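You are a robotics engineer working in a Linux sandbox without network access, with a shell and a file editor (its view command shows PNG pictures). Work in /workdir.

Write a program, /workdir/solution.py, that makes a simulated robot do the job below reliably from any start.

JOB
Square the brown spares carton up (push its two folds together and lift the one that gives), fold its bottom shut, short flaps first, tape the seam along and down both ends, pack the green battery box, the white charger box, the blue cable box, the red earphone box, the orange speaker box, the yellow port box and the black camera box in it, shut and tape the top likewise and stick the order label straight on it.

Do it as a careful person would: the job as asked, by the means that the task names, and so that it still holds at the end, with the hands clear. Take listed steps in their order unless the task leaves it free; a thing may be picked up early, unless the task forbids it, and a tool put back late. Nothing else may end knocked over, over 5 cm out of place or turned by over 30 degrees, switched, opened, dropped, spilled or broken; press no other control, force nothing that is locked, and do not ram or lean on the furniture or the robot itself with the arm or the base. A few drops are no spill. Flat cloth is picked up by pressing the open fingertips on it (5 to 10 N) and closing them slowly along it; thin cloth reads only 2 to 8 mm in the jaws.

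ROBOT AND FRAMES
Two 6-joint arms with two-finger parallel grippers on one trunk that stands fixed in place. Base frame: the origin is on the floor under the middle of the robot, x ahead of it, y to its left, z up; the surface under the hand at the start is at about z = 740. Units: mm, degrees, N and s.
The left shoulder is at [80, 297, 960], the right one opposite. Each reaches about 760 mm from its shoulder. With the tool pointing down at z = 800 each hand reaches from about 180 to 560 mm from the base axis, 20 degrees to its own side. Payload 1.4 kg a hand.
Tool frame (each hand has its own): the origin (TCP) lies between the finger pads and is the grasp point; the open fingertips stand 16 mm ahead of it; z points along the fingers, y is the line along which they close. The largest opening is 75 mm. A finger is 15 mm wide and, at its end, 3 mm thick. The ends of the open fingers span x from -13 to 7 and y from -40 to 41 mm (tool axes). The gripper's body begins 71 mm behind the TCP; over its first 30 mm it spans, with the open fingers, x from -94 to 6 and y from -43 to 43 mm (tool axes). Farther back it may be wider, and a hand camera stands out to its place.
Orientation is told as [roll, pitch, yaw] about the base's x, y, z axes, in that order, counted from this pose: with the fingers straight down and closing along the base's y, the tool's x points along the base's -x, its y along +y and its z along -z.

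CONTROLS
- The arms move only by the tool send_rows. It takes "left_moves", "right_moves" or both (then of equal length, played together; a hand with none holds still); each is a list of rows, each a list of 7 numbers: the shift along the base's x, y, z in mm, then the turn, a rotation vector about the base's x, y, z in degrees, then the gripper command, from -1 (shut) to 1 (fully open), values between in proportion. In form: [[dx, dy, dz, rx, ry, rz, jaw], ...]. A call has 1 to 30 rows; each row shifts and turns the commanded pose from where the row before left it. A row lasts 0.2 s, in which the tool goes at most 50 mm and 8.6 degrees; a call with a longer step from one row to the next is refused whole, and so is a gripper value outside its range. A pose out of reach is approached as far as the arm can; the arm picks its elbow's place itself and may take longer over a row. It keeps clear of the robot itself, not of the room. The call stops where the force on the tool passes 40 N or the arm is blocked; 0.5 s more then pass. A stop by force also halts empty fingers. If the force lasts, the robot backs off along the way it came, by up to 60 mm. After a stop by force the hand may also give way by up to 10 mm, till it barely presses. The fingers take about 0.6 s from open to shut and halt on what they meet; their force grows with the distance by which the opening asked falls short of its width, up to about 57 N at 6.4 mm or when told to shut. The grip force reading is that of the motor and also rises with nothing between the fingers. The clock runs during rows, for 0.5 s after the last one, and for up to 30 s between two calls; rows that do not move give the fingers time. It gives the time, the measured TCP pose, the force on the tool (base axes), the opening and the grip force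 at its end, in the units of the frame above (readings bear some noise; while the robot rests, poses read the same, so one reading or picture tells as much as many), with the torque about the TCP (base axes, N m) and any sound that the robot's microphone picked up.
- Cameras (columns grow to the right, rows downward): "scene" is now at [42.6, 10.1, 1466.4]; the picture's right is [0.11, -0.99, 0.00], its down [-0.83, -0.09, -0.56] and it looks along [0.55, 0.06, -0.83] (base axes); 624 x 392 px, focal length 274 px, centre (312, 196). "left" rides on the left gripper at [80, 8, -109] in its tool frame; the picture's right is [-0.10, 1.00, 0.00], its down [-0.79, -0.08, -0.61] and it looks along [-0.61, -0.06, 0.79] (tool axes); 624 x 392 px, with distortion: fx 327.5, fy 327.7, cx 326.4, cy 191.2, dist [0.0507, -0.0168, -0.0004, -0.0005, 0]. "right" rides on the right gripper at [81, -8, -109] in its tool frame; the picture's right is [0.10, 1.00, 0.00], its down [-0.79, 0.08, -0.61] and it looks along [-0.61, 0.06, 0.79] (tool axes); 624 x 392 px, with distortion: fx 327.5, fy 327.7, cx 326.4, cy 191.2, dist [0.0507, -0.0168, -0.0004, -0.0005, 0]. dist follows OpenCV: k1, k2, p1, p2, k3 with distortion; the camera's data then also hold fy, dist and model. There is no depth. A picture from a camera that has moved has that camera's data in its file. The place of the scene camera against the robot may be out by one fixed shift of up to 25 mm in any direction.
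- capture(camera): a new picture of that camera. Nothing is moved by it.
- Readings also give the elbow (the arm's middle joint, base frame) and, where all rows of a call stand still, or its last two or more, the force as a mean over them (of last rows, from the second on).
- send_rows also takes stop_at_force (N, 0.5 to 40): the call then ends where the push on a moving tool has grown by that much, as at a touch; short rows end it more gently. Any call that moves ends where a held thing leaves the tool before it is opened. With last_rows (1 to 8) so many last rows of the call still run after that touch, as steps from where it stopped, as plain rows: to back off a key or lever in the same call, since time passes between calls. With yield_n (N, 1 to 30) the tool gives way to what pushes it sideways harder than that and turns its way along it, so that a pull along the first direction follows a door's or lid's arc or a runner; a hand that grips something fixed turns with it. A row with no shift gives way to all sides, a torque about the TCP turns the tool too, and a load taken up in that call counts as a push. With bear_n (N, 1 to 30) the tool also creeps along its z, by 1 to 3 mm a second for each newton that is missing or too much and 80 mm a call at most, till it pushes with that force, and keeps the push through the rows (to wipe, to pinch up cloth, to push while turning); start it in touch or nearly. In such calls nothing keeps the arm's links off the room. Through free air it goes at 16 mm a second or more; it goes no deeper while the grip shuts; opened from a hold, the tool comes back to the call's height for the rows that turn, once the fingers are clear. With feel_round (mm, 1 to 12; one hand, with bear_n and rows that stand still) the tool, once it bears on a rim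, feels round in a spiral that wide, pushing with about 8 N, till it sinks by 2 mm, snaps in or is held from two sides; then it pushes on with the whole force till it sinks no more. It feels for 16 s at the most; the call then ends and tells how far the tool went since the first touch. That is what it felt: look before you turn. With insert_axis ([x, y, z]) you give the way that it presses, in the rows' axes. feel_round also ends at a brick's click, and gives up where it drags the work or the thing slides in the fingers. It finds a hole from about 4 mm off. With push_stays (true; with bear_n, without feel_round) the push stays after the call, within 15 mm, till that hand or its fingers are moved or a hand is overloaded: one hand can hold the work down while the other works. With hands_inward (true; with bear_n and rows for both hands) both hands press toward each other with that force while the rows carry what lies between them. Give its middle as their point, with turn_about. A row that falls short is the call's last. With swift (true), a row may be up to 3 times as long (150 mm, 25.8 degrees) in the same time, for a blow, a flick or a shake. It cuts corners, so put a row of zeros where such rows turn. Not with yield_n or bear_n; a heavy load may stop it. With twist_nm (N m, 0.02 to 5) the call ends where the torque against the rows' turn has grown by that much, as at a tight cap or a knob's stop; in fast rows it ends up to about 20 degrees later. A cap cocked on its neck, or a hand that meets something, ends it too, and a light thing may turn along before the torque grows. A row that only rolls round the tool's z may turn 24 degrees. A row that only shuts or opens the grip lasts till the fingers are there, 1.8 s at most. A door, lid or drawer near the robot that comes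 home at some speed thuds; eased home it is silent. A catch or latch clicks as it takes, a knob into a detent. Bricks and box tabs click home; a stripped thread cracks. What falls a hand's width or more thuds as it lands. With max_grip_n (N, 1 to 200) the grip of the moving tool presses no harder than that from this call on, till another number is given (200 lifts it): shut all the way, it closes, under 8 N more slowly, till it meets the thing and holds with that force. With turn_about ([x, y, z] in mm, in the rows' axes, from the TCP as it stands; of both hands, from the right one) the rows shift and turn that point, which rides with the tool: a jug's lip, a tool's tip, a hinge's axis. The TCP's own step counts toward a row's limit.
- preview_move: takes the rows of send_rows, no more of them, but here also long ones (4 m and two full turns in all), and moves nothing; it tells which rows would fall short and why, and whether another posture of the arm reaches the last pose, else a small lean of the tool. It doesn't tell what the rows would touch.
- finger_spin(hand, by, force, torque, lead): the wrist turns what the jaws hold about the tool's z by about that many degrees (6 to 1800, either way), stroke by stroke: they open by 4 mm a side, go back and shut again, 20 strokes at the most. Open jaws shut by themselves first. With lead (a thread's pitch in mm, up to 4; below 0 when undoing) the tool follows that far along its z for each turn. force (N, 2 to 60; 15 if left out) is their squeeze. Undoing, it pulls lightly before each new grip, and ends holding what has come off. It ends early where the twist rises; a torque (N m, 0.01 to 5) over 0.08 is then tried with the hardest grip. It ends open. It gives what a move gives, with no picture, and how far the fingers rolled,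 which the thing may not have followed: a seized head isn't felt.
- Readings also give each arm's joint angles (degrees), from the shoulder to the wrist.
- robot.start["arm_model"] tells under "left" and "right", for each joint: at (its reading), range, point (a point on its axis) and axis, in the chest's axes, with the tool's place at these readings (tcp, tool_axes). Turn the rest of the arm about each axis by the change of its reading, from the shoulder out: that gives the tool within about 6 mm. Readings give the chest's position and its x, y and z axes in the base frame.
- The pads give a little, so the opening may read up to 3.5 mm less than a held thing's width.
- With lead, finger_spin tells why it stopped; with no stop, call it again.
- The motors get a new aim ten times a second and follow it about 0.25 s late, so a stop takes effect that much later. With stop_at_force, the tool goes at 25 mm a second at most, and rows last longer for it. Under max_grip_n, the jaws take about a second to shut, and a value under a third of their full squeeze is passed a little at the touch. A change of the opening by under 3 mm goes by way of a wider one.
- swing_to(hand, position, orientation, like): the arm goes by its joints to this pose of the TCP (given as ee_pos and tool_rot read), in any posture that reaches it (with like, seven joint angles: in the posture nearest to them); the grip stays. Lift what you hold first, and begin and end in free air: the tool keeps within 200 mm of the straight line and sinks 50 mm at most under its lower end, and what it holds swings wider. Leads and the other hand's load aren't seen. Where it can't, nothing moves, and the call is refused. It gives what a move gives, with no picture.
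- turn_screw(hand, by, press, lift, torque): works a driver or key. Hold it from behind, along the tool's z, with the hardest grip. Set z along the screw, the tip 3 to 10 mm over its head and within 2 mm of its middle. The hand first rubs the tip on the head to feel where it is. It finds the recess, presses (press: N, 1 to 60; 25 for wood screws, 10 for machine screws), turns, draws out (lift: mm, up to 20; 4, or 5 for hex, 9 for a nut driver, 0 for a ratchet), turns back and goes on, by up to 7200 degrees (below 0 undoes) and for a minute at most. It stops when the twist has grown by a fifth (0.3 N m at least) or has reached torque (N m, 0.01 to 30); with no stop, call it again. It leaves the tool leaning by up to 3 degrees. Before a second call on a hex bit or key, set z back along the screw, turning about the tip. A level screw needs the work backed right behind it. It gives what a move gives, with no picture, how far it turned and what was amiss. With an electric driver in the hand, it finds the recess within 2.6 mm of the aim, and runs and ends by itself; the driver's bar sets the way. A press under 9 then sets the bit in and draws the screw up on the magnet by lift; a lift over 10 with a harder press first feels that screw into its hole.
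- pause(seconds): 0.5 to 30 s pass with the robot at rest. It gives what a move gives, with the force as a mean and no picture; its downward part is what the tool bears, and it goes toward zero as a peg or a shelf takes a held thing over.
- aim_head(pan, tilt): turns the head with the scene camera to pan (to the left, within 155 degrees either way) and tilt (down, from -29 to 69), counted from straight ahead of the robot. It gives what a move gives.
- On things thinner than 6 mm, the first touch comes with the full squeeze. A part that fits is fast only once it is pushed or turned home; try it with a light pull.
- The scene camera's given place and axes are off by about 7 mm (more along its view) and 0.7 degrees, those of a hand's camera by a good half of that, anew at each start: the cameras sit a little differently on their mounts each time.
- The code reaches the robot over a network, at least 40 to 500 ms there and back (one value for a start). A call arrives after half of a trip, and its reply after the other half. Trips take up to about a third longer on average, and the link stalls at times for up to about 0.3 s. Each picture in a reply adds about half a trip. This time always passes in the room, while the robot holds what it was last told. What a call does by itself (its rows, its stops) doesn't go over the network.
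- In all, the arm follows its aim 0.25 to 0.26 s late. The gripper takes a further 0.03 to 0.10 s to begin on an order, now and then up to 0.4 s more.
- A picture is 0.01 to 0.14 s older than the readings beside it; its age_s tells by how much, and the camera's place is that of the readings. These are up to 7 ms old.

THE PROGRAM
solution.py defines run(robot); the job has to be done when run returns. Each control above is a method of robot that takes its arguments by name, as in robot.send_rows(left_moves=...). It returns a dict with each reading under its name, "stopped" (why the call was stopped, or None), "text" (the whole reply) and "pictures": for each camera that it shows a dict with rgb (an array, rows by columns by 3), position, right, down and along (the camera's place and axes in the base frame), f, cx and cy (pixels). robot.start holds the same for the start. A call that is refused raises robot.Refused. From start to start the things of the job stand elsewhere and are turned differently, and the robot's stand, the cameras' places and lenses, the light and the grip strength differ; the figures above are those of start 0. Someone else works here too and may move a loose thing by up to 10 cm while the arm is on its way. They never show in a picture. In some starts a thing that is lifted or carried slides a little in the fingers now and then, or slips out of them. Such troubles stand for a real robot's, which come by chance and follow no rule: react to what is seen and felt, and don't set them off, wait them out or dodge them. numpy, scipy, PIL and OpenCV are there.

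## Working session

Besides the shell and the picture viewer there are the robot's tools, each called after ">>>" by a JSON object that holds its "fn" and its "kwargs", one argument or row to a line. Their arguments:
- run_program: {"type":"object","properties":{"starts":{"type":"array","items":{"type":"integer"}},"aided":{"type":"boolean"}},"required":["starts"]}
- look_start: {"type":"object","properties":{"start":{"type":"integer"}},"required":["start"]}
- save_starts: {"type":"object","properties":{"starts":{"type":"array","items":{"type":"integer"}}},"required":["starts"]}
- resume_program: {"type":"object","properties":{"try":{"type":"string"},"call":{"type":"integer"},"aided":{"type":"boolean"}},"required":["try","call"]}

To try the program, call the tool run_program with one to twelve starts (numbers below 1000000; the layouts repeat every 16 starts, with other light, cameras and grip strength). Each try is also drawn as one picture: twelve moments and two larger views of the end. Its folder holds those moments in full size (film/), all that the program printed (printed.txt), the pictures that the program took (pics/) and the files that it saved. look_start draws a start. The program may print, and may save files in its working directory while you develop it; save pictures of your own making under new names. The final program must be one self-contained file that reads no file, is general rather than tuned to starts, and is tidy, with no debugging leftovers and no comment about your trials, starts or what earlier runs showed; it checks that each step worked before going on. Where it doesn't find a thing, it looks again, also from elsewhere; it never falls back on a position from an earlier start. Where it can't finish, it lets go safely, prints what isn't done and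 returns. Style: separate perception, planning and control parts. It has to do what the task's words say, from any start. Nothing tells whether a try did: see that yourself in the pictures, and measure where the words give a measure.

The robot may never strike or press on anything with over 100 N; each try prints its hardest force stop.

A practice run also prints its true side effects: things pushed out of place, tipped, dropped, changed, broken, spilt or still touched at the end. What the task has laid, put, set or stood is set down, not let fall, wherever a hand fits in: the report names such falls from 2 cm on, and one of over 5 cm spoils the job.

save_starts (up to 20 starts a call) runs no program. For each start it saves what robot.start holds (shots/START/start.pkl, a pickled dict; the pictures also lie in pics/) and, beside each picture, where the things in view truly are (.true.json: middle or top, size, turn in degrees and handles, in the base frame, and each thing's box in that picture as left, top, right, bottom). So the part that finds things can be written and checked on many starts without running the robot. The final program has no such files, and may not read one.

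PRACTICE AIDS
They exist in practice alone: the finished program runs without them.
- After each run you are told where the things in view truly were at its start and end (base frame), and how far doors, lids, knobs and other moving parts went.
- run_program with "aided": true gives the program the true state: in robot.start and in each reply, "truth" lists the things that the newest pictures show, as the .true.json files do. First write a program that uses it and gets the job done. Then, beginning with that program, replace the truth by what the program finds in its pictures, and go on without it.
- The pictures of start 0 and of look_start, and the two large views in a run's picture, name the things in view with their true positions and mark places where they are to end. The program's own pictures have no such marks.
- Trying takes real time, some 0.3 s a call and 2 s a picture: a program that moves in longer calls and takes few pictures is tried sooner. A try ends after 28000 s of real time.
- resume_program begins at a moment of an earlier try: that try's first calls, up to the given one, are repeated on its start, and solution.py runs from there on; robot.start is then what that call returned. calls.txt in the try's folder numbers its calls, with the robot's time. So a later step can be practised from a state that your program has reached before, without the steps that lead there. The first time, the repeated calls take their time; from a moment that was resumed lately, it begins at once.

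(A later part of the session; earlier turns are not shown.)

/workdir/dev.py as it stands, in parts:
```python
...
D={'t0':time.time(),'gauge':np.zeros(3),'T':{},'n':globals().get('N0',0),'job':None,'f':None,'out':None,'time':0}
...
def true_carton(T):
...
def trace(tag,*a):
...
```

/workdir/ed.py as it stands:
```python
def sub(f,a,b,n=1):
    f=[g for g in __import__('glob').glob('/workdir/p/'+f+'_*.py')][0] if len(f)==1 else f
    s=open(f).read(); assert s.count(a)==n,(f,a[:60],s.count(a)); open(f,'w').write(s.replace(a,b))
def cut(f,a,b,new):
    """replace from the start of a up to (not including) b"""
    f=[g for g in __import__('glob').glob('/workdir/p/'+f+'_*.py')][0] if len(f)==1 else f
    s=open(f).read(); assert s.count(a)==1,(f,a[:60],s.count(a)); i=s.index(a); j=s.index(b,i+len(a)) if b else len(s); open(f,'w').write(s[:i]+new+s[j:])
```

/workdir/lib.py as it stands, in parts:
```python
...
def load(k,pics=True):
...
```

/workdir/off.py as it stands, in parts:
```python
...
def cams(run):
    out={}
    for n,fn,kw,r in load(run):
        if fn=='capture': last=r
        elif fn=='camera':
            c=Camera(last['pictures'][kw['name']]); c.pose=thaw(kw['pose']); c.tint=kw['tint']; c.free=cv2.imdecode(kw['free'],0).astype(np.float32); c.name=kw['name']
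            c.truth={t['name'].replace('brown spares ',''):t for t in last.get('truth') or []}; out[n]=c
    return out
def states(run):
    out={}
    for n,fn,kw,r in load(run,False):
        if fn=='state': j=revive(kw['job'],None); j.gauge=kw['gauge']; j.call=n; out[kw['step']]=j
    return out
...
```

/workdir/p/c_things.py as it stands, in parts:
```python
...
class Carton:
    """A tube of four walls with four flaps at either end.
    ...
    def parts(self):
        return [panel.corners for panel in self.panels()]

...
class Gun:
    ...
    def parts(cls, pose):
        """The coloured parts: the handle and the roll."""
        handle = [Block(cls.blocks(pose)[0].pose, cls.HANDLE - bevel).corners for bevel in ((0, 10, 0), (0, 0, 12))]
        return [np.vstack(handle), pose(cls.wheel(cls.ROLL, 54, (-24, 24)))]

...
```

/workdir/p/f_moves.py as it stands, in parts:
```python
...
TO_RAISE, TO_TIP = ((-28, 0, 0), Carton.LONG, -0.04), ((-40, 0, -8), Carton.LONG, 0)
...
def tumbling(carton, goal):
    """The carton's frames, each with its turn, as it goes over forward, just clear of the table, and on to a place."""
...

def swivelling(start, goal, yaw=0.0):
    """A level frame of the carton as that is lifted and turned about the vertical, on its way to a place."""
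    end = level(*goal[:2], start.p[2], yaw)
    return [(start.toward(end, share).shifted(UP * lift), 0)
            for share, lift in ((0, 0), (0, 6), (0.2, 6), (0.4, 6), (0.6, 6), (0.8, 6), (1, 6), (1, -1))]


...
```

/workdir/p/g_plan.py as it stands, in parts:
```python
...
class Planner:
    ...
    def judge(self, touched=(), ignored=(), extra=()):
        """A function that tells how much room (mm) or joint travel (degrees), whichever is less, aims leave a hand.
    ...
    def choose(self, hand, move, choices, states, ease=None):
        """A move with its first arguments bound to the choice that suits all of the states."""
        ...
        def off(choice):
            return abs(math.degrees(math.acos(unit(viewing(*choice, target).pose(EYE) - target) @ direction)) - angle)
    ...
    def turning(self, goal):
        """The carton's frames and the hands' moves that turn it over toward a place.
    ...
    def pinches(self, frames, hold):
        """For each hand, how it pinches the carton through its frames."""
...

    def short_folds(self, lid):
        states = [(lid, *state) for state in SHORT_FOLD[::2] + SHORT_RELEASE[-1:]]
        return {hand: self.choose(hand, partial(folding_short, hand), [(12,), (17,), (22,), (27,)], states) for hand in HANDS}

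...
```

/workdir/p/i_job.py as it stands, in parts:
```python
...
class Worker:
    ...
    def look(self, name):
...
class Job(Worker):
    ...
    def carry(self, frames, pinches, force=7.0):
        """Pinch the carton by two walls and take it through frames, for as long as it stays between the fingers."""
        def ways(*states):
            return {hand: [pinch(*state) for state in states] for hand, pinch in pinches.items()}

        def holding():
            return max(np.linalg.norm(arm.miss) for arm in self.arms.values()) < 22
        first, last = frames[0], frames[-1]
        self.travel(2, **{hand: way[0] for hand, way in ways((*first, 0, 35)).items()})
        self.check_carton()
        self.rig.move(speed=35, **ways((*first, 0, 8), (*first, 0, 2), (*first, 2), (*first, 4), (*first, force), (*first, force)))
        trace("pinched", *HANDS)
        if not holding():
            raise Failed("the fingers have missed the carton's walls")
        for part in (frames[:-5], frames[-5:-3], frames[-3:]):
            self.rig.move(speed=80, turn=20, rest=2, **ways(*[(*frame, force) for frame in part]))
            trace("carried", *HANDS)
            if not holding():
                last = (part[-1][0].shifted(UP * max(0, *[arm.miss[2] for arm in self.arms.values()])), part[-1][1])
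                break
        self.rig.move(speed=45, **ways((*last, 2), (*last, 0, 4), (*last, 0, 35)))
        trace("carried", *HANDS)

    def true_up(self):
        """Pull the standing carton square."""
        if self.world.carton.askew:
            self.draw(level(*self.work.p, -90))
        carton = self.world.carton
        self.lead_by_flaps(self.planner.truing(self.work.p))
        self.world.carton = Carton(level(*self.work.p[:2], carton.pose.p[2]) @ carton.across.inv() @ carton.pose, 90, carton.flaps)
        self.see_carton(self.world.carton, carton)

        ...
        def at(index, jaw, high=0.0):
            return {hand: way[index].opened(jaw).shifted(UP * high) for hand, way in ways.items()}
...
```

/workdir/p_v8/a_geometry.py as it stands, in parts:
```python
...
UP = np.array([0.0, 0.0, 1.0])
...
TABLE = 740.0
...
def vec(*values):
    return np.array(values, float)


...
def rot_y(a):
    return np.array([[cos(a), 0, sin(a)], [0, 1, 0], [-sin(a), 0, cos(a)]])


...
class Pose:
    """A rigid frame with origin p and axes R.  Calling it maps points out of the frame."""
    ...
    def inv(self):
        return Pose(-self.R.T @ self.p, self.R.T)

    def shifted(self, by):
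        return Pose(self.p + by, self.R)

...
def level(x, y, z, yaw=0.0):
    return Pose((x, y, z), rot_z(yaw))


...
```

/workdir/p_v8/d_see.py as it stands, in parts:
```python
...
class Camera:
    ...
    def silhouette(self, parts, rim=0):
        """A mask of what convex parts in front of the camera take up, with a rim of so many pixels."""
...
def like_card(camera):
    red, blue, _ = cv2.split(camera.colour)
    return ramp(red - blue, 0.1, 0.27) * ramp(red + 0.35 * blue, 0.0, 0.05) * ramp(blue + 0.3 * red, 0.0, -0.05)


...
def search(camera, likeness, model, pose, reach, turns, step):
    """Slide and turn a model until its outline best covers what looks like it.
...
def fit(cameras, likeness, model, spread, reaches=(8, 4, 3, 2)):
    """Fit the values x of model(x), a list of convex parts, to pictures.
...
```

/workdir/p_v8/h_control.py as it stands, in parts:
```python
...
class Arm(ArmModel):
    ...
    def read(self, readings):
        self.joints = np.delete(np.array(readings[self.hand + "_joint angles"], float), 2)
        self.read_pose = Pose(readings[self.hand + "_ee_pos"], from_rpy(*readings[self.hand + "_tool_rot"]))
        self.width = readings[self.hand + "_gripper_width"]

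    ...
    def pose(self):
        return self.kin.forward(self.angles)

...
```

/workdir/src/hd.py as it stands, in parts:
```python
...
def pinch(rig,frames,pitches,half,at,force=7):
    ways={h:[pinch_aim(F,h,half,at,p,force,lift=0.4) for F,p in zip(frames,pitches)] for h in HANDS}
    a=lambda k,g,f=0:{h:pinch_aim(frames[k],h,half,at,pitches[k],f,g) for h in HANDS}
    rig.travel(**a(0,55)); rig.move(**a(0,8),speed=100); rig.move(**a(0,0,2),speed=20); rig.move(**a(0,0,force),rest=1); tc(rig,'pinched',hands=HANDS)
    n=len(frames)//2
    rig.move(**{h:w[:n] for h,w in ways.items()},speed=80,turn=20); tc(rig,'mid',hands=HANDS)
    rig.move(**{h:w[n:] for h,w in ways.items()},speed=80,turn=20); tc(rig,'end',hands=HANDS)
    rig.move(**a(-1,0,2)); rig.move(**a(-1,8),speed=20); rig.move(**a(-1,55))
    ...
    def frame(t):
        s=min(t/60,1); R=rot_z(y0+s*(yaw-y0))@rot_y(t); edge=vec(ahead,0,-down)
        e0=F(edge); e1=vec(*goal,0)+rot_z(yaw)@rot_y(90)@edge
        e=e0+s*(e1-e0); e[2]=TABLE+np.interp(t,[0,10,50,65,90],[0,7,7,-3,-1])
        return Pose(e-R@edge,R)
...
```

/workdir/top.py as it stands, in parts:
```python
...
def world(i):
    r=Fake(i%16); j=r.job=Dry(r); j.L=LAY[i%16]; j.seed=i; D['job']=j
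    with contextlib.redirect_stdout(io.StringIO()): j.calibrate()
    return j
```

```bash
cd /workdir; cp final_v5.py solution.py; for d in runs/098_*; do echo $d; grep -B1 -A16 "== 4" $d/trace.txt | cut -c1-170; done
```

```text
runs/098_start18
#71 166s carton 3 0.82 0.74 [436,1,828] h-96 Z[1,0,0] a93 f[0,0,0,0] TRUE e[-1,-1,0] r[0,0,0] a93 
#71 166s == 4 stand the carton bottom up (real 137 cpu 6)
#71 166s choose left pinching (((-28 0 0) 240 -0.04) 37 -70 5) 9
#71 166s choose right pinching (((-28 0 0) 240 -0.04) 37 -60 5) 11
#73 172s check 0.79 0.79 [430,1,828] h-96 Z[1,0,0] a93 f[0,0,0,0] TRUE e[-7,-1,0] r[0,0,0] a93 
#74 175s pinched L(miss[-5,-1,-4] F[-1.1 -6.3  1.1] w0.0) R(miss[0,2,1] F[-0.4  5.8  1.1] w0.1)
#75 179s carried L(miss[-1,-3,1] F[-1.  -5.4  2.1] w0.0) R(miss[-1,2,1] F[-0.   6.4  0.5] w0.1)
#76 179s    snap [436,10,900] h-95 Z[38,-3,-42] a93 
#77 181s carried L(miss[-1,-3,0] F[-0.4 -5.5  1.9] w0.0) R(miss[-3,1,1] F[0.4 6.5 0.8] w0.1)
#78 181s    snap [410,15,906] h-94 Z[-14,-1,-55] a94 
#79 184s carried L(miss[-2,-4,7] F[ 0.7 -6.4 -0.2] w0.0) R(miss[-4,1,7] F[ 0.4  7.3 -0.4] w0.1)
#80 184s    snap [422,19,890] h-93 Z[-12,1,-56] a94 
#81 186s carried L(miss[0,-4,0] F[-0.2  0.9  0.2] w0.0) R(miss[1,2,5] F[-0.4  0.3 -1.6] w0.1)
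#82 186s    snap [390,18,876] h-90 Z[0,0,-57] a92 
#86 191s carton 3 0.69 0.77 [389,17,876] h-90 Z[0,0,-1] a92 f[2,0,0,5] TRUE e[0,-1,-1] r[0,0,0] a92 
#86 191s end real 158 cpu 7
runs/098_start2
#69 165s carton 3 0.85 0.68 [434,18,828] h-96 Z[1,0,0] a93 f[0,0,0,0] TRUE e[-1,-2,0] r[0,0,0] a93 
#69 165s == 4 stand the carton bottom up (real 132 cpu 6)
#69 165s choose left pinching (((-28 0 0) 240 -0.04) 37 -70 5) 11
#69 165s choose right pinching (((-28 0 0) 240 -0.04) 24 -65 5) 9
#71 171s check 0.80 0.80 [434,24,828] h-96 Z[1,0,0] a93 f[0,0,0,0] TRUE e[-1,4,0] r[0,0,0] a93 
#72 175s pinched L(miss[-4,0,-4] F[-1.1 -6.5  1.4] w0.0) R(miss[0,1,1] F[1.2 6.9 0.2] w0.1)
#73 178s carried L(miss[0,-1,3] F[ 0.1 -7.5 -1. ] w0.0) R(miss[1,2,1] F[-0.3  6.2  1.1] w0.1)
#74 178s    snap [435,18,902] h-94 Z[39,-2,-41] a93 
#75 181s carried L(miss[-2,-2,1] F[-0.1 -5.9  1.7] w0.0) R(miss[-2,1,1] F[0.3 7.  0.1] w0.1)
#76 181s    snap [408,18,907] h-93 Z[-18,0,-54] a93 
#77 184s carried L(miss[-2,-4,8] F[ 0.5 -7.  -1.3] w0.0) R(miss[-7,0,12] F[ 0.5  8.3 -3.2] w0.1)
#78 184s    snap [420,17,891] h-92 Z[-17,1,-54] a93 
#79 186s carried L(miss[0,-2,3] F[-0.3 -0.  -1. ] w0.0) R(miss[0,4,2] F[-0.2 -0.1 -2.1] w0.1)
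#80 186s    snap [372,27,876] h-100 Z[0,0,-57] a92 
#84 191s carton 3 0.72 0.63 [374,25,876] h-100 Z[0,0,-1] a91 f[1,2,1,2] TRUE e[1,-1,-1] r[0,0,0] a92 
#84 191s end real 154 cpu 6
runs/098_start306
#72 165s carton 3 0.82 0.66 [438,24,828] h-95 Z[1,0,0] a94 f[0,0,0,0] TRUE e[-2,-1,0] r[0,0,0] a93 
#72 165s == 4 stand the carton bottom up (real 130 cpu 6)
#72 165s choose left pinching (((-28 0 0) 240 -0.04) 37 -70 5) 10
#72 165s choose right pinching (((-28 0 0) 240 -0.04) 37 -65 5) 10
#74 171s check 0.80 0.80 [432,30,828] h-95 Z[1,0,0] a94 f[0,0,0,0] TRUE e[-8,5,0] r[0,0,0] a93 
#75 174s pinched L(miss[-4,0,-5] F[-0.1 -7.3  0.5] w0.0) R(miss[1,1,-2] F[-2.3  4.6  2.8] w0.0)
#76 178s carried L(miss[-1,-2,1] F[-0.1 -7.2 -0.6] w0.0) R(miss[2,1,1] F[0.1 6.8 0.3] w0.0)
#77 178s    snap [439,21,901] h-93 Z[38,-2,-42] a93 
#78 180s carried L(miss[0,-1,0] F[-0.2 -6.6  0.9] w0.0) R(miss[-1,2,0] F[-0.3  6.3  0.8] w0.0)
#79 180s    snap [408,21,907] h-93 Z[-24,0,-52] a93 
#80 183s carried L(miss[-1,-3,7] F[ 0.4 -6.8 -0.7] w0.0) R(miss[-3,0,7] F[-0.3  7.9 -1.4] w0.0)
#81 183s    snap [421,17,897] h-92 Z[-24,1,-52] a92 
#82 185s carried L(miss[1,-2,2] F[-0.3  0.  -1.1] w0.0) R(miss[1,4,6] F[-0.3 -0.  -1.9] w0.0)
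#83 185s    snap [258,23,871] h-90 Z[32,0,-47] a90 
#87 190s carton 3 -0.09 0.03 [305,85,828] h-74 Z[1,0,0] a84 f[0,0,0,0] TRUE e[47,62,-42] r[8,-57,14] a90 
#87 190s carton 3 0.68 0.65 [252,19,880] h-89 Z[1,0,-1] a89 f[2,6,1,4] TRUE e[-6,-3,10] r[0,1,0] a90 
#87 190s failed the carton leans on the robot
#94 203s choose left pinching (((0 0 22) 240 0) 37 -20 -20) 0.73
runs/098_start34
#72 174s carton 3 0.84 0.64 [439,25,828] h-95 Z[1,0,0] a94 f[0,0,0,0] TRUE e[-1,0,0] r[0,0,0] a93 
#72 174s == 4 stand the carton bottom up (real 140 cpu 6)
#72 174s choose left pinching (((-28 0 0) 240 -0.04) 37 -70 5) 12
#72 174s choose right pinching (((-28 0 0) 240 -0.04) 37 -65 5) 11
#74 181s check 0.81 0.81 [439,31,828] h-95 Z[1,0,0] a94 f[0,0,0,0] TRUE e[-1,6,0] r[0,0,0] a93 
#75 184s pinched L(miss[-2,1,-3] F[ 0.1 -7.7  0.5] w0.1) R(miss[2,2,-1] F[-3.1  4.   3.3] w0.0)
#76 188s carried L(miss[1,-1,1] F[-0.2 -7.3 -0.8] w0.1) R(miss[-1,2,-1] F[-0.4  5.7  1.6] w0.0)
#77 188s    snap [436,22,901] h-94 Z[38,-3,-42] a93 
#78 190s carried L(miss[0,0,0] F[-0.  -7.   0.5] w0.1) R(miss[-2,1,0] F[0.3 6.6 0.8] w0.0)
#79 190s    snap [412,19,904] h-93 Z[-15,-1,-55] a93 
#80 193s carried L(miss[2,-4,3] F[-0.1 -5.8  0.8] w0.1) R(miss[-2,-1,2] F[-0.   7.6 -0.2] w0.0)
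#81 193s    snap [433,14,883] h-93 Z[4,0,-57] a96 
#82 196s carried L(miss[1,-3,1] F[-0.3  0.5 -0.5] w0.1) R(miss[-1,2,-1] F[-0.  -0.5 -0.2] w0.0)
#83 196s    snap [433,14,876] h-95 Z[0,0,-57] a95 
#87 201s carton 3 0.77 0.78 [433,15,876] h-94 Z[0,0,-1] a95 f[0,2,0,3] TRUE e[0,1,-1] r[0,0,0] a95 
#87 201s end real 162 cpu 7
```

```bash
cd /workdir; cat > st1.py <<'E'
import glob,re,sys
from lib import load
import numpy as np
rows={}
for d in sorted(glob.glob('runs/09[0-8]_*')):
    L=open(d+'/trace.txt').read().split('\n') if glob.glob(d+'/trace.txt') else None
    if not L: continue
    print(d,end=' ')
E
ls runs/0[6-9]*/trace.txt | wc -l; ls runs/0[6-9]*/trace.txt | cut -c6-8 | uniq -c | tr '\n' ' '; cat lib.py | head -40; grep -n "def has_moved" -A16 p/e_find.py;  grep -n "def find_carton" -A40 p/e_find.py; grep -n "def stand" -A22 p/i_job.py
```

```text
127
      1 060       1 061       1 062       6 063      12 064       1 065       1 066       1 068       1 069      12 070       1 071      12 072      12 073      12 074       1 077       1 078      12 079       1 080      12 081       1 082       3 085       1 086       3 087       1 088       1 091       4 093       4 094       4 097       4 098 import pickle, glob, cv2, numpy as np
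np.set_printoptions(precision=1,suppress=True,linewidth=200)
def rundir(k):
    k=str(k).split('_')
    return sorted(glob.glob(f'/workdir/runs/{int(k[0]):03d}_'+('start'+k[1] if len(k)>1 else '*')))[0]
def load(k,pics=True):
    out=[]
    with open(rundir(k)+'/log.pkl','rb') as f:
        while True:
            try: e=pickle.load(f)
            except Exception: break
            if pics:
                for p in e[3].get('pictures',{}).values(): p['rgb']=cv2.imdecode(p['rgb'],1)
            out.append(e)
    return out
for _f in ('kin','cam'): exec(open(f'/workdir/src/{_f}.py').read())
def ortho(cam,z=740,x=(100,1000),y=(-750,600),res=1.0,grid=100):
    X,Y=np.meshgrid(np.arange(x[1],x[0],-res),np.arange(y[1],y[0],-res),indexing='ij')
    im=cam.sample(np.stack([X,Y,np.full_like(X,z)],-1)).copy()
    if grid:
        o=im.copy()
        for gx in range(int(np.ceil(x[0]/grid))*grid,int(x[1]),grid):
            r=int((x[1]-gx)/res); cv2.line(o,(0,r),(im.shape[1],r),(0,255,255),1); cv2.putText(im,str(gx),(2,r-2),0,0.4,(255,255,0),1)
        for gy in range(int(np.ceil(y[0]/grid))*grid,int(y[1]),grid):
            c=int((y[1]-gy)/res); cv2.line(o,(c,0),(c,im.shape[0]),(0,255,255),1); cv2.putText(im,str(gy),(c+2,12),0,0.4,(255,255,0),1)
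        im=cv2.addWeighted(im,0.8,o,0.2,0)
    return im
def save(name,im): cv2.imwrite('/workdir/pics/'+name+'.png',np.ascontiguousarray(im[...,::-1]) if im.ndim==3 else im)
def tile(ims,cols):
    h=max(i.shape[0] for i in ims);w=max(i.shape[1] for i in ims);rows=(len(ims)+cols-1)//cols
    M=np.zeros((rows*h,cols*w,3),np.uint8)
    for k,i in enumerate(ims):
        if i.ndim==2:i=np.dstack([i]*3)
        M[k//cols*h:k//cols*h+i.shape[0],k%cols*w:k%cols*w+i.shape[1]]=i
    return M
def shot(i): return pickle.load(open(f'/workdir/shots/{i}/start.pkl','rb'))
def shot_truth(i):
    import json; T={}
    for c in ['scene','left','right']:
        for t in json.load(open(f'/workdir/shots/{i}/pics/000_{c}.true.json'))['things']: T[t['name'].replace('brown spares ','')]=t
60:def has_moved(camera, carton):
61-    """Whether the carton shows clearly better somewhere else than where it is thought to be."""
62-    seen = like_card(camera)
63-    here, (elsewhere, found) = search_carton(camera, seen, carton, 6, [0])[0], search_carton(camera, seen, carton, 120)
64-    trace("check", here, elsewhere, found)
65-    return elsewhere > here + 0.05 and found.pose.gap(carton.pose)[0] > 15
66-
67-
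68-def fit_carton(cameras, carton):
69-    """Refine the carton's place, its corner and the flaps that stand up.  Returns how well it fits, and the carton."""
70-    standing, upper = carton.stands, carton.flaps[carton.upper]
71-
72-    def varied(x):
73-        other = Carton(carton.pose.moved(*x[:3]), max(carton.corner + x[3], Carton.FLAT), carton.flaps)
74-        rise = Carton.WIDE / 2 * (sin(other.corner) - sin(carton.corner))
75-        return other.folded(*(upper + x[4:] * (upper < 60))) if standing else other.at(other.pose.shifted(UP * rise))
76-    x, quality = fit(cameras, like_card, lambda x: varied(x).parts(), (15, 15, 8, 10, 4, 4, 4, 4)[:8 if standing else 4], (14, 10, 7, 4, 3))
48:def find_carton(cameras, guesses, reach):
49-    """The opened carton, which is looked for in the first picture and fitted to all of them; or None."""
50-    maps = [like_card(camera) for camera in cameras]
51-
52-    def card_covered(carton):
53-        return sum((camera.silhouette(carton.parts()) * camera.free * (3 * seen - 2)).sum() for camera, seen in zip(cameras, maps))
54-    likely = sorted((search_carton(cameras[0], maps[0], guess, reach) for guess in guesses), key=lambda found: -found[0])[:3]
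55-    quality, carton = fit_carton(cameras, max((fit_carton(cameras, guess)[1] for _, guess in likely), key=card_covered))
56-    trace("carton", len(cameras), likely[0][0], quality, carton)
57-    return carton if quality > 0.35 else None
58-
59-
60-def has_moved(camera, carton):
61-    """Whether the carton shows clearly better somewhere else than where it is thought to be."""
62-    seen = like_card(camera)
63-    here, (elsewhere, found) = search_carton(camera, seen, carton, 6, [0])[0], search_carton(camera, seen, carton, 120)
64-    trace("check", here, elsewhere, found)
65-    return elsewhere > here + 0.05 and found.pose.gap(carton.pose)[0] > 15
66-
67-
68-def fit_carton(cameras, carton):
69-    """Refine the carton's place, its corner and the flaps that stand up.  Returns how well it fits, and the carton."""
70-    standing, upper = carton.stands, carton.flaps[carton.upper]
71-
72-    def varied(x):
73-        other = Carton(carton.pose.moved(*x[:3]), max(carton.corner + x[3], Carton.FLAT), carton.flaps)
74-        rise = Carton.WIDE / 2 * (sin(other.corner) - sin(carton.corner))
75-        return other.folded(*(upper + x[4:] * (upper < 60))) if standing else other.at(other.pose.shifted(UP * rise))
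76-    x, quality = fit(cameras, like_card, lambda x: varied(x).parts(), (15, 15, 8, 10, 4, 4, 4, 4)[:8 if standing else 4], (14, 10, 7, 4, 3))
77-    return quality, varied(x)
78-
79-
80-def find_table(camera, ground):
81-    def parts(table):
82-        return [World.top(table).corners]
83-    seen = np.maximum(cv2.medianBlur(like_table(camera), 5), camera.silhouette(flat_parts(ground)))
84-    _, table = search(camera, np.maximum(seen, 0.3), parts, level(*ground.p + (130, -90, 0)), 150, [0], 10)
85-    x, _ = fit([camera], like_table, lambda x: parts(table.moved(*x)), (30, 30, 1), (20, 12, 8, 4, 3))
86-    return table.moved(*x)
87-
88-
523:    def stand(self, up):
524-        """Turn the carton over between the fingertips until its top points up (1) or down (-1), and see that it is still square."""
525-        for _ in range(8):
526-            carton = self.world.carton
527-            sheared = up < 0 and abs(carton.corner - 90) > (6 if carton.stands else 15)
528-            if sheared and carton.stands:
529-                self.true_up()
530-            elif sheared:
531-                self.square(creased=True)
532-            elif carton.askew or carton.pose.R[2, 2] * up < 0.5:
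533-                self.turn_over()
534-            else:
535-                return
536-        raise Failed("the carton does not come to stand as it should")
537-
538-    def turn_over(self):
539-        carton, (frames, pinches) = self.world.carton, self.planner.turning(self.work.p)
540-        self.carry(frames, pinches)
541-        held = frames[0][0].inv() @ carton.pose
542-        guesses = [carton.at(frames[-1][0] @ Pose(R=rot_y(more)) @ held).on_table() for more in (0, -90, 90)]
543-        self.world.carton = guesses[0]
544-        self.see_carton(*guesses[:2 if carton.flaps.max() < 60 else 3])
545-
```

```bash
cd /workdir; cat > st1.py <<'E'
import glob,re,sys,pickle
import numpy as np
rows={}
for d in sorted(glob.glob('runs/0[6-9]*/trace.txt')):
    run=d.split('/')[1]; r=int(run[:3]); s=int(run.split('start')[1].split('_')[0])
    if r<70: continue
    L=open(d).read().split('\n')
    wx=None
    try:
      with open(d.replace('trace.txt','log.pkl'),'rb') as f:
        for _ in range(400):
            e=pickle.load(f)
            if e[1]=='state' and e[2]['step']>=3:
                j=e[2]['job']['__d']; wx=j['work']['__d']['p'][0]; tb=j['world']['__d']['table']['__d']['p'][0]; break
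    except Exception as ex: continue
    if wx is None: continue
    kind=None; out=[]
    for l in L:
        if 'choose left pinching' in l: kind='R' if '(-28' in l else 'T' if '(-40' in l else None; carried=False
        if 'carried' in l: carried=True
        m=re.search(r' carton 3 \S+ (\S+) \[(\d+),(-?\d+),(\d+)\] h\S+ Z(\S+)',l)
        if m and kind and carried and float(m[1])>.35:
            out.append('%s%+d%s'%(kind,int(m[2])-wx,'' if (kind=='R')==(int(m[4])!=828 and int(m[4]) not in range(815,840)) else '!')); kind=None
    rows.setdefault(s%16,[round(wx),round(tb)]).append(','.join(out))
for k in sorted(rows): print(k,*rows[k])
E
timeout 100 python3 st1.py; grep -n "def search_carton" -A12 p/e_find.py; grep -n "^def search" -A28 p/d_see.py;  grep -n "^def fit" -A40 p/d_see.py; grep -n TABLE_SIZE p/c_things.py
```

```text
0 436 621 R-11,T-6,R-30 R-1,T-10,R+0 R-8,T-8,R-4 R-13,T-9,R-3
1 437 622 R-10,T-9,R-1 R-9,T-12,R-1 R-10   R-12,T-60,R-1 R-11,T-6,R-2 R-11,T-60,R-10
2 442 627 R-61,T-6,R-1 R-9,T-55,R-3 R-6,T-23,R+0 R-39,T-66,R-4 R-190 R-51 R-64 R-188 R-6
3 420 580  R-2,T-10,R-5 R-6,T-7,R-3 R+2,T-10,R-5
4 408 519 R-10,T-7,R-25 R+4,T-7,R-8 R-11,T-6,R+1 R+1,T-8,R-2 R-2,T-8,R-2 R-5,T-9,R-16 R+1,T-8,R-1 R+5
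5 420 504 R-10 R-7 R-64,T-68,R-22 R+13,T-3,R+3 R-9,T-6,R+8 
6 420 519 R-5,T-10,R-2 R-16,T-10,R-4 R+53,T-8,R-3 R-8,T-9,R-14 R+35
7 489 674 R-7  R-7,T-8,R-1 R-8,T-13,R-4 R-7,T-12,R-4 R-7  R-10 R-8,T-11,R-3
8 420 521 R-7,T-25,R-2 R+5,T-8,R-8 R-7,T-7,R-2 R-12,T-8,R-21
9 437 622 R+3,T-12,R-3 R-11,T-6,R+0 R-15,T-8,R+0 R-8
10 420 566 R-34,T-72,R+2 R-6,T-6,R+0 R-6,T-6,R-6 R-15,T-8,R-11  R-10 R-58 
11 408 512 R-51,T-95,R-4 R-54,T-6,R-3 R-53 R-59 R-15 R-47,T-5,R-2 R-102   R-62,T-3,R-2 R-13,T-2,R-1 R-52
12 420 519 R-6,T-4,R-3 R-8,T-60,R-2 R-10,T-6,R-5 R-3,T-5,R-5 R-6,T-3,R-3
13 430 615 R-45,T-5,R+0 R-9,T-8,R-30 R-10,T-62,R-11
14 420 516 R+32,T-8,R-2 R-7,T-8,R+0 R-8,T-7,R-4 R-13,T-9,R+4 R-1
15 420 576 R-10,T-65,R-13 R-9,T-8,R-4 R-7,T-6,R-8 R-8,T-12,R-8
42:def search_carton(camera, seen, carton, reach, turns=range(-30, 31, 6)):
43-    parts = [carton.pose.inv()(part) for part in carton.parts()]
44-    score, pose = search(camera, seen, lambda pose: [pose(part) for part in parts], carton.pose, reach, turns, 6)
45-    return score, carton.at(pose)
46-
47-
48-def find_carton(cameras, guesses, reach):
49-    """The opened carton, which is looked for in the first picture and fitted to all of them; or None."""
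50-    maps = [like_card(camera) for camera in cameras]
51-
52-    def card_covered(carton):
53-        return sum((camera.silhouette(carton.parts()) * camera.free * (3 * seen - 2)).sum() for camera, seen in zip(cameras, maps))
54-    likely = sorted((search_carton(cameras[0], maps[0], guess, reach) for guess in guesses), key=lambda found: -found[0])[:3]
156:def search(camera, likeness, model, pose, reach, turns, step):
157-    """Slide and turn a model until its outline best covers what looks like it.
158-
159-    model(pose) gives convex parts.  Returns the score (1 at best) and the pose.
160-    """
161-    height = pose.p[2]
162-    outlines = [[camera.cast(part, height)[:, :2] - pose.p[:2] for part in model(pose.moved(0, 0, turn))] for turn in turns]
163-    rim = 4
164-    half = int(max(np.abs(part).max() for parts in outlines for part in parts) / step) + rim + 1
165-    slide = int(reach / step)
166-    line = np.arange(-half - slide, half + slide + 1) * step
167-    pixels = camera.project(pose.p + np.dstack([*np.meshgrid(line, line), np.zeros((len(line),) * 2)]))
168-    evidence = sample((2 * likeness - 1) * camera.free, pixels)
169-    best = (-np.inf, pose)
170-    for turn, parts in zip(turns, outlines):
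171-        inside = np.zeros((2 * half + 1,) * 2, np.uint8)
172-        for part in parts:
173-            cv2.fillConvexPoly(inside, cv2.convexHull(np.int32((part / step + half) * 16)), 1, shift=4)
174-        around = cv2.dilate(inside, cv2.getStructuringElement(cv2.MORPH_ELLIPSE, (2 * rim + 1,) * 2)) - inside
175-        template = 0.7 * inside / inside.sum() - 0.3 * around / around.sum()
176-        _, score, _, at = cv2.minMaxLoc(cv2.matchTemplate(evidence, template.astype(np.float32), cv2.TM_CCORR))
177-        if score > best[0]:
178-            best = (score, pose.moved((at[0] - slide) * step, (at[1] - slide) * step, turn))
179-    return best
180-
181-
182-class Outline:
183-    """Points along a model's outline in one picture, each paired with the nearest matching border there."""
184-
268:def fit(cameras, likeness, model, spread, reaches=(8, 4, 3, 2)):
269-    """Fit the values x of model(x), a list of convex parts, to pictures.
270-
271-    Returns x and the share of the visible outline that lies on a border of the wanted colour.
272-    """
273-    spread = np.array(spread, float)
274-    x = np.zeros(len(spread))
275-    maps = [likeness(camera) for camera in cameras]
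276-    for reach in reaches:
277-        outlines = [Outline(camera, seen, model(x), reach) for camera, seen in zip(cameras, maps)]
278-
279-        def misses(values):
280-            corners = np.vstack(model(values))
281-            return np.concatenate([outline.misses(corners) for outline in outlines])
282-
283-        x = refine(misses, x, spread, max(reach / 4, 0.6))
284-    return x, (np.abs(misses(x)) < 1.5).sum() / max(sum(outline.shown for outline in outlines), 10)
285-
286-
214:    TABLE_SIZE = vec(650, 1000, 24)
224:        return Block(table.shifted(-UP * cls.TABLE_SIZE[2] / 2), cls.TABLE_SIZE)
229:        xs, ys = (np.linspace(-size / 2, size / 2, 7) for size in cls.TABLE_SIZE[:2])
234:        return (self.TABLE_SIZE[:2] / 2 - np.abs(self.table.inv()(points)[..., :2])).min()
239:        plate, edge = self.PLATE.corners.max(axis=0), self.table.p - (self.TABLE_SIZE[0] / 2, 0, 0)
```

```bash
cd /workdir; grep -ln "'camera'" *.py; grep -n "def cams\|def cameras\|'camera'" -A8 off.py 2>/dev/null | head -40; sed -n 1,25p g1.py; grep -n "class Carton" -A100 p/c_things.py | grep -n "def \|LID\|FLAP =" ; grep -n "def across" -A10 p/c_things.py; grep -n "def look(" -A16 p/i_job.py; grep -n "def choose" -A14 p/g_plan.py
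```

```text
an1.py
an2.py
b11.py
dev.py
off.py
sol_074.py
sol_079.py
tr.py
8:def cams(run):
9-    out={}
10-    for n,fn,kw,r in load(run):
11-        if fn=='capture': last=r
12:        elif fn=='camera':
13-            c=Camera(last['pictures'][kw['name']]); c.pose=thaw(kw['pose']); c.tint=kw['tint']; c.free=cv2.imdecode(kw['free'],0).astype(np.float32); c.name=kw['name']
14-            c.truth={t['name'].replace('brown spares ',''):t for t in last.get('truth') or []}; out[n]=c
15-    return out
16-def states(run):
17-    out={}
18-    for n,fn,kw,r in load(run,False):
19-        if fn=='state': j=revive(kw['job'],None); j.gauge=kw['gauge']; j.call=n; out[kw['step']]=j
20-    return out
exec(open('/workdir/fake.py').read().split("def dry(i):")[0])
def job(i):
    r=Fake(i); r.grip['left']=1; j=r.job=Dry(r); j.L=LAY[i]; j.seed=i; D['n']=0; D['job']=j
    with contextlib.redirect_stdout(io.StringIO()): j.calibrate(); j.survey()
    return j
j=job(6); W=j.world; P=j.planner; W.boxes={}; W.carton=Carton(level(423,25,TABLE+Carton.LID,-28),flaps=[90]*8); W.gun=level(554,-335,769,93)
print([P.carry_grasp([W.gun],turn=t)[1] for t in (0,180)],P.label_moves()[1]); t=time.time(); p=P.gun_dragging(); print(p and (p[0].p,p[0].R[:,2],p[1][-1].p,p[1][-1].yaw),time.time()-t)
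j=job(0); W=j.world; P=j.planner; W.boxes={}; W.carton=Carton(level(438,-20,TABLE+Carton.LID,-31),flaps=[90]*8)
for tilt in (0,90,-90):
    W.gun=level(357,-408,0,10)@Gun.settled(tilt); t=time.time(); p=P.gun_dragging(); print(tilt,P.carry_grasp([W.gun])[1],p and (p[0].p,p[0].R[:,2],p[1][-1].p,p[1][-1].yaw),time.time()-t)
for i in (2,7,3,5):
  j=job(i); W=j.world; P=j.planner
  if i!=2: W.boxes={}
  else: del W.boxes['yellow']
  st=Carton(level(440,20,0,90)@Pose(R=rot_x(180))).on_table()
  for lean in (26,35,54):
    W.carton=W.propped(st,lean)
    try: f,p=P.turning(j.work.p); r=p['left'].args[1:]
    except Failed as e: r=e
    print(i,lean,W.carton.pose.p,round(W.carton.lean),r)
10:14-    LID, FLAT = (HIGH + CARD) / 2, 2.2
12:16-    def __init__(self, pose, corner=90.0, flaps=np.zeros(8)):
16:20-    def lying(cls, ground, corner, flaps=np.zeros(8)):
22:26-    def ground(self):
28:32-    def across(self):
33:37-    def lid(self):
35:39-        return self.across.moved(0, 0, -90).shifted(UP * self.LID)
38:42-    def stands(self):
43:47-    def lean(self):
48:52-    def askew(self):
53:57-    def slant(self):
58:62-    def upper(self):
62:66-    def at(self, pose):
65:69-    def folded(self, *upper):
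70:74-    def on_table(self):
73:77-    def straight(self):
77:81-    def panels(self):
93:97-    def parts(self):
96:100-    def creases(self):
32:    def across(self):
33-        """The level frame in its middle, with y along the long walls and to the left."""
34-        return level(*self.pose.p, 20 + wrap(self.pose.yaw + 70, 180))
35-
36-    @property
37-    def lid(self):
38-        """The level frame on its upper end as that would be when shut, with x along the seam and to the right."""
39-        return self.across.moved(0, 0, -90).shifted(UP * self.LID)
40-
41-    @property
42-    def stands(self):
71:    def look(self, name):
72-        picture = self.rig.picture(name)
73-        if name in self.arms:
74-            arm = self.arms[name]
75-            camera = HandShot(picture, name, arm.mount, arm.lead, arm.width)
76-            camera.pose = camera.place(arm.errors)
77-        else:
78-            camera = Camera(picture)
79-            camera.pose = camera.pose @ self.scene_slip
80-        camera.tint = self.tints.get(name, camera.tint)
81-        return camera.without([part for hand, arm in self.arms.items() if hand != name for part in arm.kin.parts(arm.angles, arm.width)], 7)
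82-
83-    def look_from_rest(self):
84-        self.rest()
85-        return [self.look(name) for name in ("scene", *HANDS)]
86-
87-    def look_closely(self, hand, target, distance):
71:    def choose(self, hand, move, choices, states, ease=None):
72-        """A move with its first arguments bound to the choice that suits all of the states."""
73-        ease = ease or self.judge(ignored=["carton"])
74-        choice, rating = best_of(choices, lambda choice: ease(hand, [move(*choice, *state) for state in states]))
75-        trace("choose", hand, getattr(move, "func", move).__name__, choice, rating)
76-        if rating < 0:
77-            raise Failed(f"the {hand} hand has no room for its move")
78-        return partial(move, *choice)
79-
80-    # ---- routes
81-
82-    def route(self, hand, start, goal, jaw, other):
83-        """Postures that lead a hand from one posture to an aim, clear of the things and of the other arm's balls."""
84-        arm = self.arms[hand]
85-        end = arm.kin.inverse(goal.pose)
```

```bash
cd /workdir; sed -n 1,7p off.py; cat > sw1.py <<'E'
exec(open('/workdir/off.py').read())
import time
for s in (2,18,34,306):
    C=cams('98_%d'%s); S=states('98_%d'%s)[4]; D['job']=None
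    fr=tumbling(S.world.carton,S.work.p); held=fr[0][0].inv()@S.world.carton.pose
    ns=[n for n in C if n>S.call and C[n].name=='scene'][1:4]
    for n,f in zip(ns,(fr[4],fr[6],fr[9])):
        cam=C[n]; t=true_carton(cam.truth); z=t.pose.R[:,2]; true=np.degrees(np.arctan2(-z[2],z[0]))-90
        pivot=f[0](vec(-28,0,0)); seen=like_card(cam)
        def hung(a,dx=0,dy=0,yaw=0): return S.world.carton.at(level(*pivot+(dx,dy,0),yaw)@Pose(R=rot_y(90+a))@Pose((28,0,0))@held)
        t0=time.time(); A=list(range(-50,41,5)); sc=[(cam.silhouette(hung(a).parts())*cam.free*(2*seen-1)).sum() for a in A]; a=A[int(np.argmax(sc))]; t1=time.time()
        x,q=fit([cam],like_card,lambda x:hung(a+x[0],*x[1:]).parts(),(10,3,6,4),(10,7,4,3))
        print(s,n,'true %.0f'%true,'area',a,'fit',x+[a,0,0,0],'%.2f'%q,'t %.2f %.2f'%(t1-t0,time.time()-t1), np.round(np.array(sc)/max(sc)*100)[::2])
E
OMP_NUM_THREADS=1 timeout 100 python3 sw1.py
```

```text
# offline access to logged runs: cams(run) -> {call: Camera(.name,.truth)}, states(run) -> {step:(call,job)}
from plib import *
import plib
FIRST=0;LAST=99;SNAP={};SKIP=();LIMIT=1e9
_s=open('/workdir/dev.py').read().replace('def trace(','def trace_dev(').replace('Worker.look=look','')
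exec(_s,plib.__dict__)
from plib import *
2 74 true -43 area -40 fit [-42.9   1.3   1.3  -5.2] 0.81 t 0.02 0.03 [  48.  100.    4.  -20.  -28. -105. -129. -145. -157. -159.]
2 76 true 18 area 20 fit [23.5 -1.  -2.  -3.8] 0.85 t 0.02 0.02 [ 50.  34.  31.  47.  70.  88.  95. 100.  99.  95.]
2 78 true 17 area 20 fit [20.8  0.7 -1.6 -3.5] 0.73 t 0.02 0.02 [ 52.  33.  31.  48.  71.  91.  97. 100.  96.  90.]
18 76 true -42 area -45 fit [-42.3   0.   -0.7  -5.1] 0.60 t 0.02 0.02 [  32.   93.  -59.  -54. -118. -215. -255. -286. -311. -316.]
18 78 true 14 area 20 fit [19.3 -2.3 -3.  -3.1] 0.72 t 0.02 0.02 [ 47.  34.  26.  48.  71.  88.  95. 100.  98.  93.]
18 80 true 12 area 15 fit [15.2 -2.6 -4.1 -3.4] 0.63 t 0.02 0.02 [48. 33. 27. 50. 74. 92. 98. 99. 94. 90.]
34 77 true -42 area -45 fit [-42.2  -0.7   3.   -4.9] 0.49 t 0.02 0.03 [  38.   99.  -34.  -53.  -81. -176. -205. -229. -245. -250.]
34 79 true 15 area 20 fit [19.7 -2.9  2.  -3.1] 0.61 t 0.02 0.03 [ 49.  34.  30.  49.  70.  88.  95. 100.  98.  94.]
34 81 true -4 area 0 fit [-1.9 -1.3 -2.  -2.3] 0.92 t 0.02 0.03 [ 56.  37.  37.  61.  88. 100.  93.  86.  79.  71.]
306 77 true -43 area -45 fit [-42.4   1.5   1.   -3.5] 0.70 t 0.02 0.03 [  41.   88.  -34.  -32.  -99. -173. -201. -221. -232. -235.]
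306 79 true 25 area 35 fit [31.7 -2.3  0.8 -3.4] 0.74 t 0.02 0.03 [ 45.  32.  28.  47.  66.  82.  88.  95. 100.  99.]
306 81 true 25 area 20 fit [22.4 -2.2 -1.5 -3.1] 0.55 t 0.02 0.03 [ 48.  33.  31.  53.  74.  89.  95. 100.  98.  94.]
```

```bash
cd /workdir; cat > e1.py <<'E'
from ed import *
sub('f','''def swivelling(start, goal, yaw=0.0):''','''def rolling_down(frame, turned, swing):
    """The way into its last frame for a raised carton that has swung too far: it lands on its far edge and rolls back about that."""
    spoke = vec(-Carton.WIDE / 2, 0, frame(TO_RAISE[0])[2] - TABLE)
    return [(frame.shifted(rot_y(swing * share) @ spoke - spoke + UP * lift), turned)
            for share, lift in ((0.5, 16), (1, 12), (1, 2), (0.7, 0), (0.35, 0), (0, 0))]


def swivelling(start, goal, yaw=0.0):''')
sub('g','''    def short_folds(self, lid):''','''    def landing(self, frames, pinches, swing):
        """The frames in which the carton is set down: if it has swung too far, with as much of a roll as the hands have room for."""
        ease = self.judge(ignored=["carton"])
        for angle in np.arange(min(swing, 28), 7, -3):
            rolled = rolling_down(*frames[-1], angle)
            if all(ease(hand, [pinch(*frame) for frame in rolled]) > 2 for hand, pinch in pinches.items()):
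                return [frames[-3], *rolled]
        return frames[-3:]

    def short_folds(self, lid):''')
sub('e','''def fit_carton(cameras, carton):''','''def find_swing(camera, carton, pivot):
    """The angle by which the carton, which hangs from a pivot, has swung forward from its pose."""
    evidence = (2 * like_card(camera) - 1) * camera.free

    def covered(swing):
        return (camera.silhouette(carton.at(Pose(pivot, rot_y(swing)) @ carton.pose.shifted(-pivot)).parts()) * evidence).sum()
    return max(range(-20, 71, 5), key=covered)


def fit_carton(cameras, carton):''')
sub('i','''        for part in (frames[:-5], frames[-5:-3], frames[-3:]):
''','''        for part in self.stages(frames, pinches):
''')
sub('i','''    def true_up(self):''','''    def stages(self, frames, pinches):
        """The frames, part by part.  A carton that is raised swings between the fingers, so its landing goes by how it is seen to hang."""
        yield from (frames[:-5], frames[-5:-3])
        carton, (frame, turned), swing = self.world.carton, frames[-4], 0
        if turned and not carton.stands:
            swing = turned - 90 + find_swing(self.look("scene"), carton.at(frame @ frames[0][0].inv() @ carton.pose), frame(TO_RAISE[0]))
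        trace("swing", swing, self.planner.landing(frames, pinches, swing)[2][0].p - frames[-1][0].p)
        yield self.planner.landing(frames, pinches, swing)

    def true_up(self):''')
E
PYTHONPATH=. python3 e1.py; grep -n "def shifted" -A3 p/a_geometry.py; grep -n "def __call__" -A3 p/a_geometry.py
cat > sw2.py <<'E'
exec(open('/workdir/off.py').read())
import glob
for s in (2,18,34,306):
    C=cams('98_%d'%s); S=states('98_%d'%s)[4]; D['job']=None
    fr,pi=S.planner.turning(S.work.p); c=S.world.carton; f,t=fr[-4]
    n=[n for n in C if n>S.call and C[n].name=='scene'][2]
    sw=t-90+find_swing(C[n],c.at(f@fr[0][0].inv()@c.pose),f(TO_RAISE[0]))
    print(s,sw,[(g(TO_RAISE[0])).round().tolist() for g,_ in S.planner.landing(fr,pi,sw)])
seen=set()
for d in sorted(glob.glob('runs/07[0-9]*/log.pkl'))[::-1]:
    r=d.split('/')[1]; s=int(r.split('start')[1].split('_')[0])
    if s%16 in seen: continue
    try: S=states('%d_%d'%(int(r[:3]),s))[4]
    except Exception: continue
    S.world.__dict__.setdefault('fumbles',[])
    seen.add(s%16); fr,pi=S.planner.turning(S.work.p); print(s%16,S.work.p,S.planner.landing(fr,pi,30)[2][0].p-fr[-1][0].p)
E
OMP_NUM_THREADS=1 timeout 100 python3 sw2.py
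```

```text
113:    def shifted(self, by):
114-        return Pose(self.p + by, self.R)
115-
116-    def moved(self, dx, dy, turn):
103:    def __call__(self, points):
104-        return np.asarray(points, float) @ self.R.T + self.p
105-
106-    @property
2 20 [[428.0, 19.0, 933.0], [450.0, 19.0, 924.0], [462.0, 19.0, 925.0], [462.0, 19.0, 915.0], [454.0, 19.0, 910.0], [446.0, 19.0, 906.0], [438.0, 19.0, 902.0]]
18 20 [[431.0, 18.0, 933.0], [461.0, 20.0, 928.0], [483.0, 20.0, 930.0], [483.0, 20.0, 920.0], [470.0, 20.0, 915.0], [455.0, 20.0, 909.0], [441.0, 20.0, 903.0]]
34 20 [[430.0, 18.0, 933.0], [460.0, 16.0, 928.0], [481.0, 16.0, 930.0], [481.0, 16.0, 920.0], [468.0, 16.0, 915.0], [454.0, 16.0, 909.0], [440.0, 16.0, 902.0]]
306 35 [[430.0, 20.0, 933.0], [464.0, 19.0, 929.0], [488.0, 19.0, 932.0], [488.0, 19.0, 922.0], [474.0, 19.0, 916.0], [457.0, 19.0, 910.0], [440.0, 19.0, 903.0]]
11 [430.   5. 740.] [29.5  0.  24.3]
4 [410. -20. 740.] [51.   0.  41.7]
5 [440. -20. 740.] [29.5  0.  24.3]
1 [440.1 -20.  740. ] [29.5  0.  24.3]
13 [439.5 -20.  740. ] [38.7  0.  27. ]
12 [420. -20. 740.] [38.7  0.  27. ]
10 [430.   19.6 740. ] [38.7  0.  27. ]
9 [438.6 -20.  740. ] [38.7  0.  27. ]
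7 [490. -20. 740.] [0. 0. 0.]
3 [420. -20. 740.] [38.7  0.  27. ]
2 [438.9  20.  740. ] [48.1  0.  29.1]
0 [440.2 -20.  740. ] [38.7  0.  27. ]
8 [420.  20. 740.] [38.7  0.  27. ]
6 [430.   17.4 740. ] [38.7  0.  27. ]
15 [420. -20. 740.] [29.5  0.  24.3]
14 [420. -20. 740.] [29.5  0.  24.3]
```

```bash
cd /workdir; cat > e1.py <<'E'
from ed import *
cut('f','def rolling_down(','def swivelling(','')
cut('g','    def landing(','    def short_folds(','''    def landing(self, frames, pinches, swing):
        """The pinches for the last three frames of a carton that hangs so far beyond upright before them: they turn it back."""
        def turned_back(hand, hold, lean, first, last):
            least = min(last, min(last, first + frames[-4][1]) - 0.8 * swing)
            choices = [(hold, lean, first, pitch) for pitch in np.linspace(least, last, 6)]
            return self.choose(hand, partial(pinching, hand), choices, [frames[-2], frames[-1], (*frames[-1], 0, 35)])
        return {hand: turned_back(*pinch.args) for hand, pinch in pinches.items()}

''')
cut('i','    def stages(','    def true_up(','''    def see_swing(self, first, frame, turned):
        """How far beyond upright the carton hangs between the fingers, which have raised it from the first frame to this one."""
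        carton = self.world.carton
        return turned - 90 + find_swing(self.look("scene"), carton.at(frame @ first.inv() @ carton.pose), frame(TO_RAISE[0]))

''')
sub('i','''        for part in self.stages(frames, pinches):
''','''        for part in (frames[:-5], frames[-5:-3], frames[-3:]):
            if part[-1][1] == 90 and not self.world.carton.stands:
                trace("swing", self.see_swing(first[0], *frames[-4]))
                pinches = self.planner.landing(frames, pinches, self.see_swing(first[0], *frames[-4]))
''')
E
PYTHONPATH=. python3 e1.py; grep -n "def swivelling" -B4 -A2 p/f_moves.py; grep -n "def landing" -A12 p/g_plan.py; grep -n "def best_of" -A14 p/*.py
cat > sw2.py <<'E'
exec(open('/workdir/off.py').read())
import glob
seen=set()
for d in sorted(glob.glob('runs/0[79][0-9]*/log.pkl'))[::-1]:
    r=d.split('/')[1]; s=int(r.split('start')[1].split('_')[0])
    if s%16 in seen: continue
    try: S=states('%d_%d'%(int(r[:3]),s))[4]
    except Exception: continue
    S.world.__dict__.setdefault('fumbles',[])
    seen.add(s%16); fr,pi=S.planner.turning(S.work.p); print(s%16,S.work.p,[p.args[2:] for p in pi.values()],[[round(p.args[-1]) for p in S.planner.landing(fr,pi,sw).values()] for sw in (-30,0,20,40)])
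E
OMP_NUM_THREADS=1 timeout 100 python3 sw2.py
```

```text
70-        frames.append((frame.shifted(UP * (TABLE + lift - frame(corners)[:, 2].min())), turned))
71-    return frames
72-
73-
74:def swivelling(start, goal, yaw=0.0):
75-    """A level frame of the carton as that is lifted and turned about the vertical, on its way to a place."""
76-    end = level(*goal[:2], start.p[2], yaw)
263:    def landing(self, frames, pinches, swing):
264-        """The pinches for the last three frames of a carton that hangs so far beyond upright before them: they turn it back."""
265-        def turned_back(hand, hold, lean, first, last):
266-            least = min(last, min(last, first + frames[-4][1]) - 0.8 * swing)
267-            choices = [(hold, lean, first, pitch) for pitch in np.linspace(least, last, 6)]
268-            return self.choose(hand, partial(pinching, hand), choices, [frames[-2], frames[-1], (*frames[-1], 0, 35)])
269-        return {hand: turned_back(*pinch.args) for hand, pinch in pinches.items()}
270-
271-    def short_folds(self, lid):
272-        states = [(lid, *state) for state in SHORT_FOLD[::2] + SHORT_RELEASE[-1:]]
273-        return {hand: self.choose(hand, partial(folding_short, hand), [(12,), (17,), (22,), (27,)], states) for hand in HANDS}
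274-
275-    def long_folds(self, lid):
p/g_plan.py:22:def best_of(choices, rate, enough=9.0):
p/g_plan.py-23-    """The first choice that rates high enough, or else the best one; and its rating."""
p/g_plan.py-24-    best = (None, -np.inf)
p/g_plan.py-25-    for choice in choices:
p/g_plan.py-26-        rating = rate(choice)
p/g_plan.py-27-        if rating > best[1]:
p/g_plan.py-28-            best = (choice, rating)
p/g_plan.py-29-        if rating >= enough:
p/g_plan.py-30-            break
p/g_plan.py-31-    return best
p/g_plan.py-32-
p/g_plan.py-33-
p/g_plan.py-34-class Planner:
p/g_plan.py-35-    """Chooses how each move is made, so that the joints reach and nothing is hit."""
p/g_plan.py-36-
2 [439.6  16.5 740. ] [(37, -70, 5), (37, -65, 5)] [[5, 5], [-10, -5], [-26, -21], [-42, -37]]
9 [438.1 -20.  740. ] [(37, -65, 10), (37, -70, 5)] [[10, 5], [-5, -10], [-21, -26], [-37, -42]]
6 [430.  20. 740.] [(37, -50, 10), (37, -55, 10)] [[10, 10], [10, 5], [-6, -11], [-22, -27]]
14 [420. -20. 740.] [(37, -40, 15), (37, -60, 5)] [[15, 5], [15, 0], [-1, -16], [-17, -32]]
8 [420.  20. 740.] [(37, -40, 10), (37, -55, 10)] [[10, 10], [10, 5], [-6, -11], [-22, -27]]
12 [420. -20. 740.] [(37, -55, 15), (37, -65, 5)] [[15, 5], [5, -5], [-11, -21], [-27, -37]]
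1 [441. -20. 740.] [(30, -70, 5), (37, -75, 5)] [[5, 5], [-10, -15], [-26, -31], [-42, -47]]
7 [488.1 -20.  740. ] [(30, -75, 0), (37, -70, -5)] [[0, -5], [-15, -10], [-31, -26], [-47, -42]]
11 [430.   5. 740.] [(24, -40, 10), (30, -45, 10)] [[10, 10], [10, 10], [-6, -6], [-22, -22]]
4 [410. -20. 740.] [(37, -20, -20), (37, -20, -20)] [[-20, -20], [-20, -20], [-36, -36], [-52, -52]]
5 [440. -20. 740.] [(37, -55, 10), (37, -40, 10)] [[10, 10], [5, 10], [-11, -6], [-27, -22]]
13 [439.5 -20.  740. ] [(37, -70, 10), (37, -65, 10)] [[10, 10], [-10, -5], [-26, -21], [-42, -37]]
10 [430.   19.6 740. ] [(37, -60, 10), (24, -70, 5)] [[10, 5], [0, -10], [-16, -26], [-32, -42]]
3 [420. -20. 740.] [(37, -70, 10), (37, -75, 5)] [[10, 5], [-10, -15], [-26, -31], [-42, -47]]
0 [440.2 -20.  740. ] [(24, -70, 5), (37, -70, 5)] [[5, 5], [-10, -10], [-26, -26], [-42, -42]]
15 [420. -20. 740.] [(30, -60, 10), (37, -75, 5)] [[10, 5], [0, -15], [-16, -31], [-32, -47]]
```

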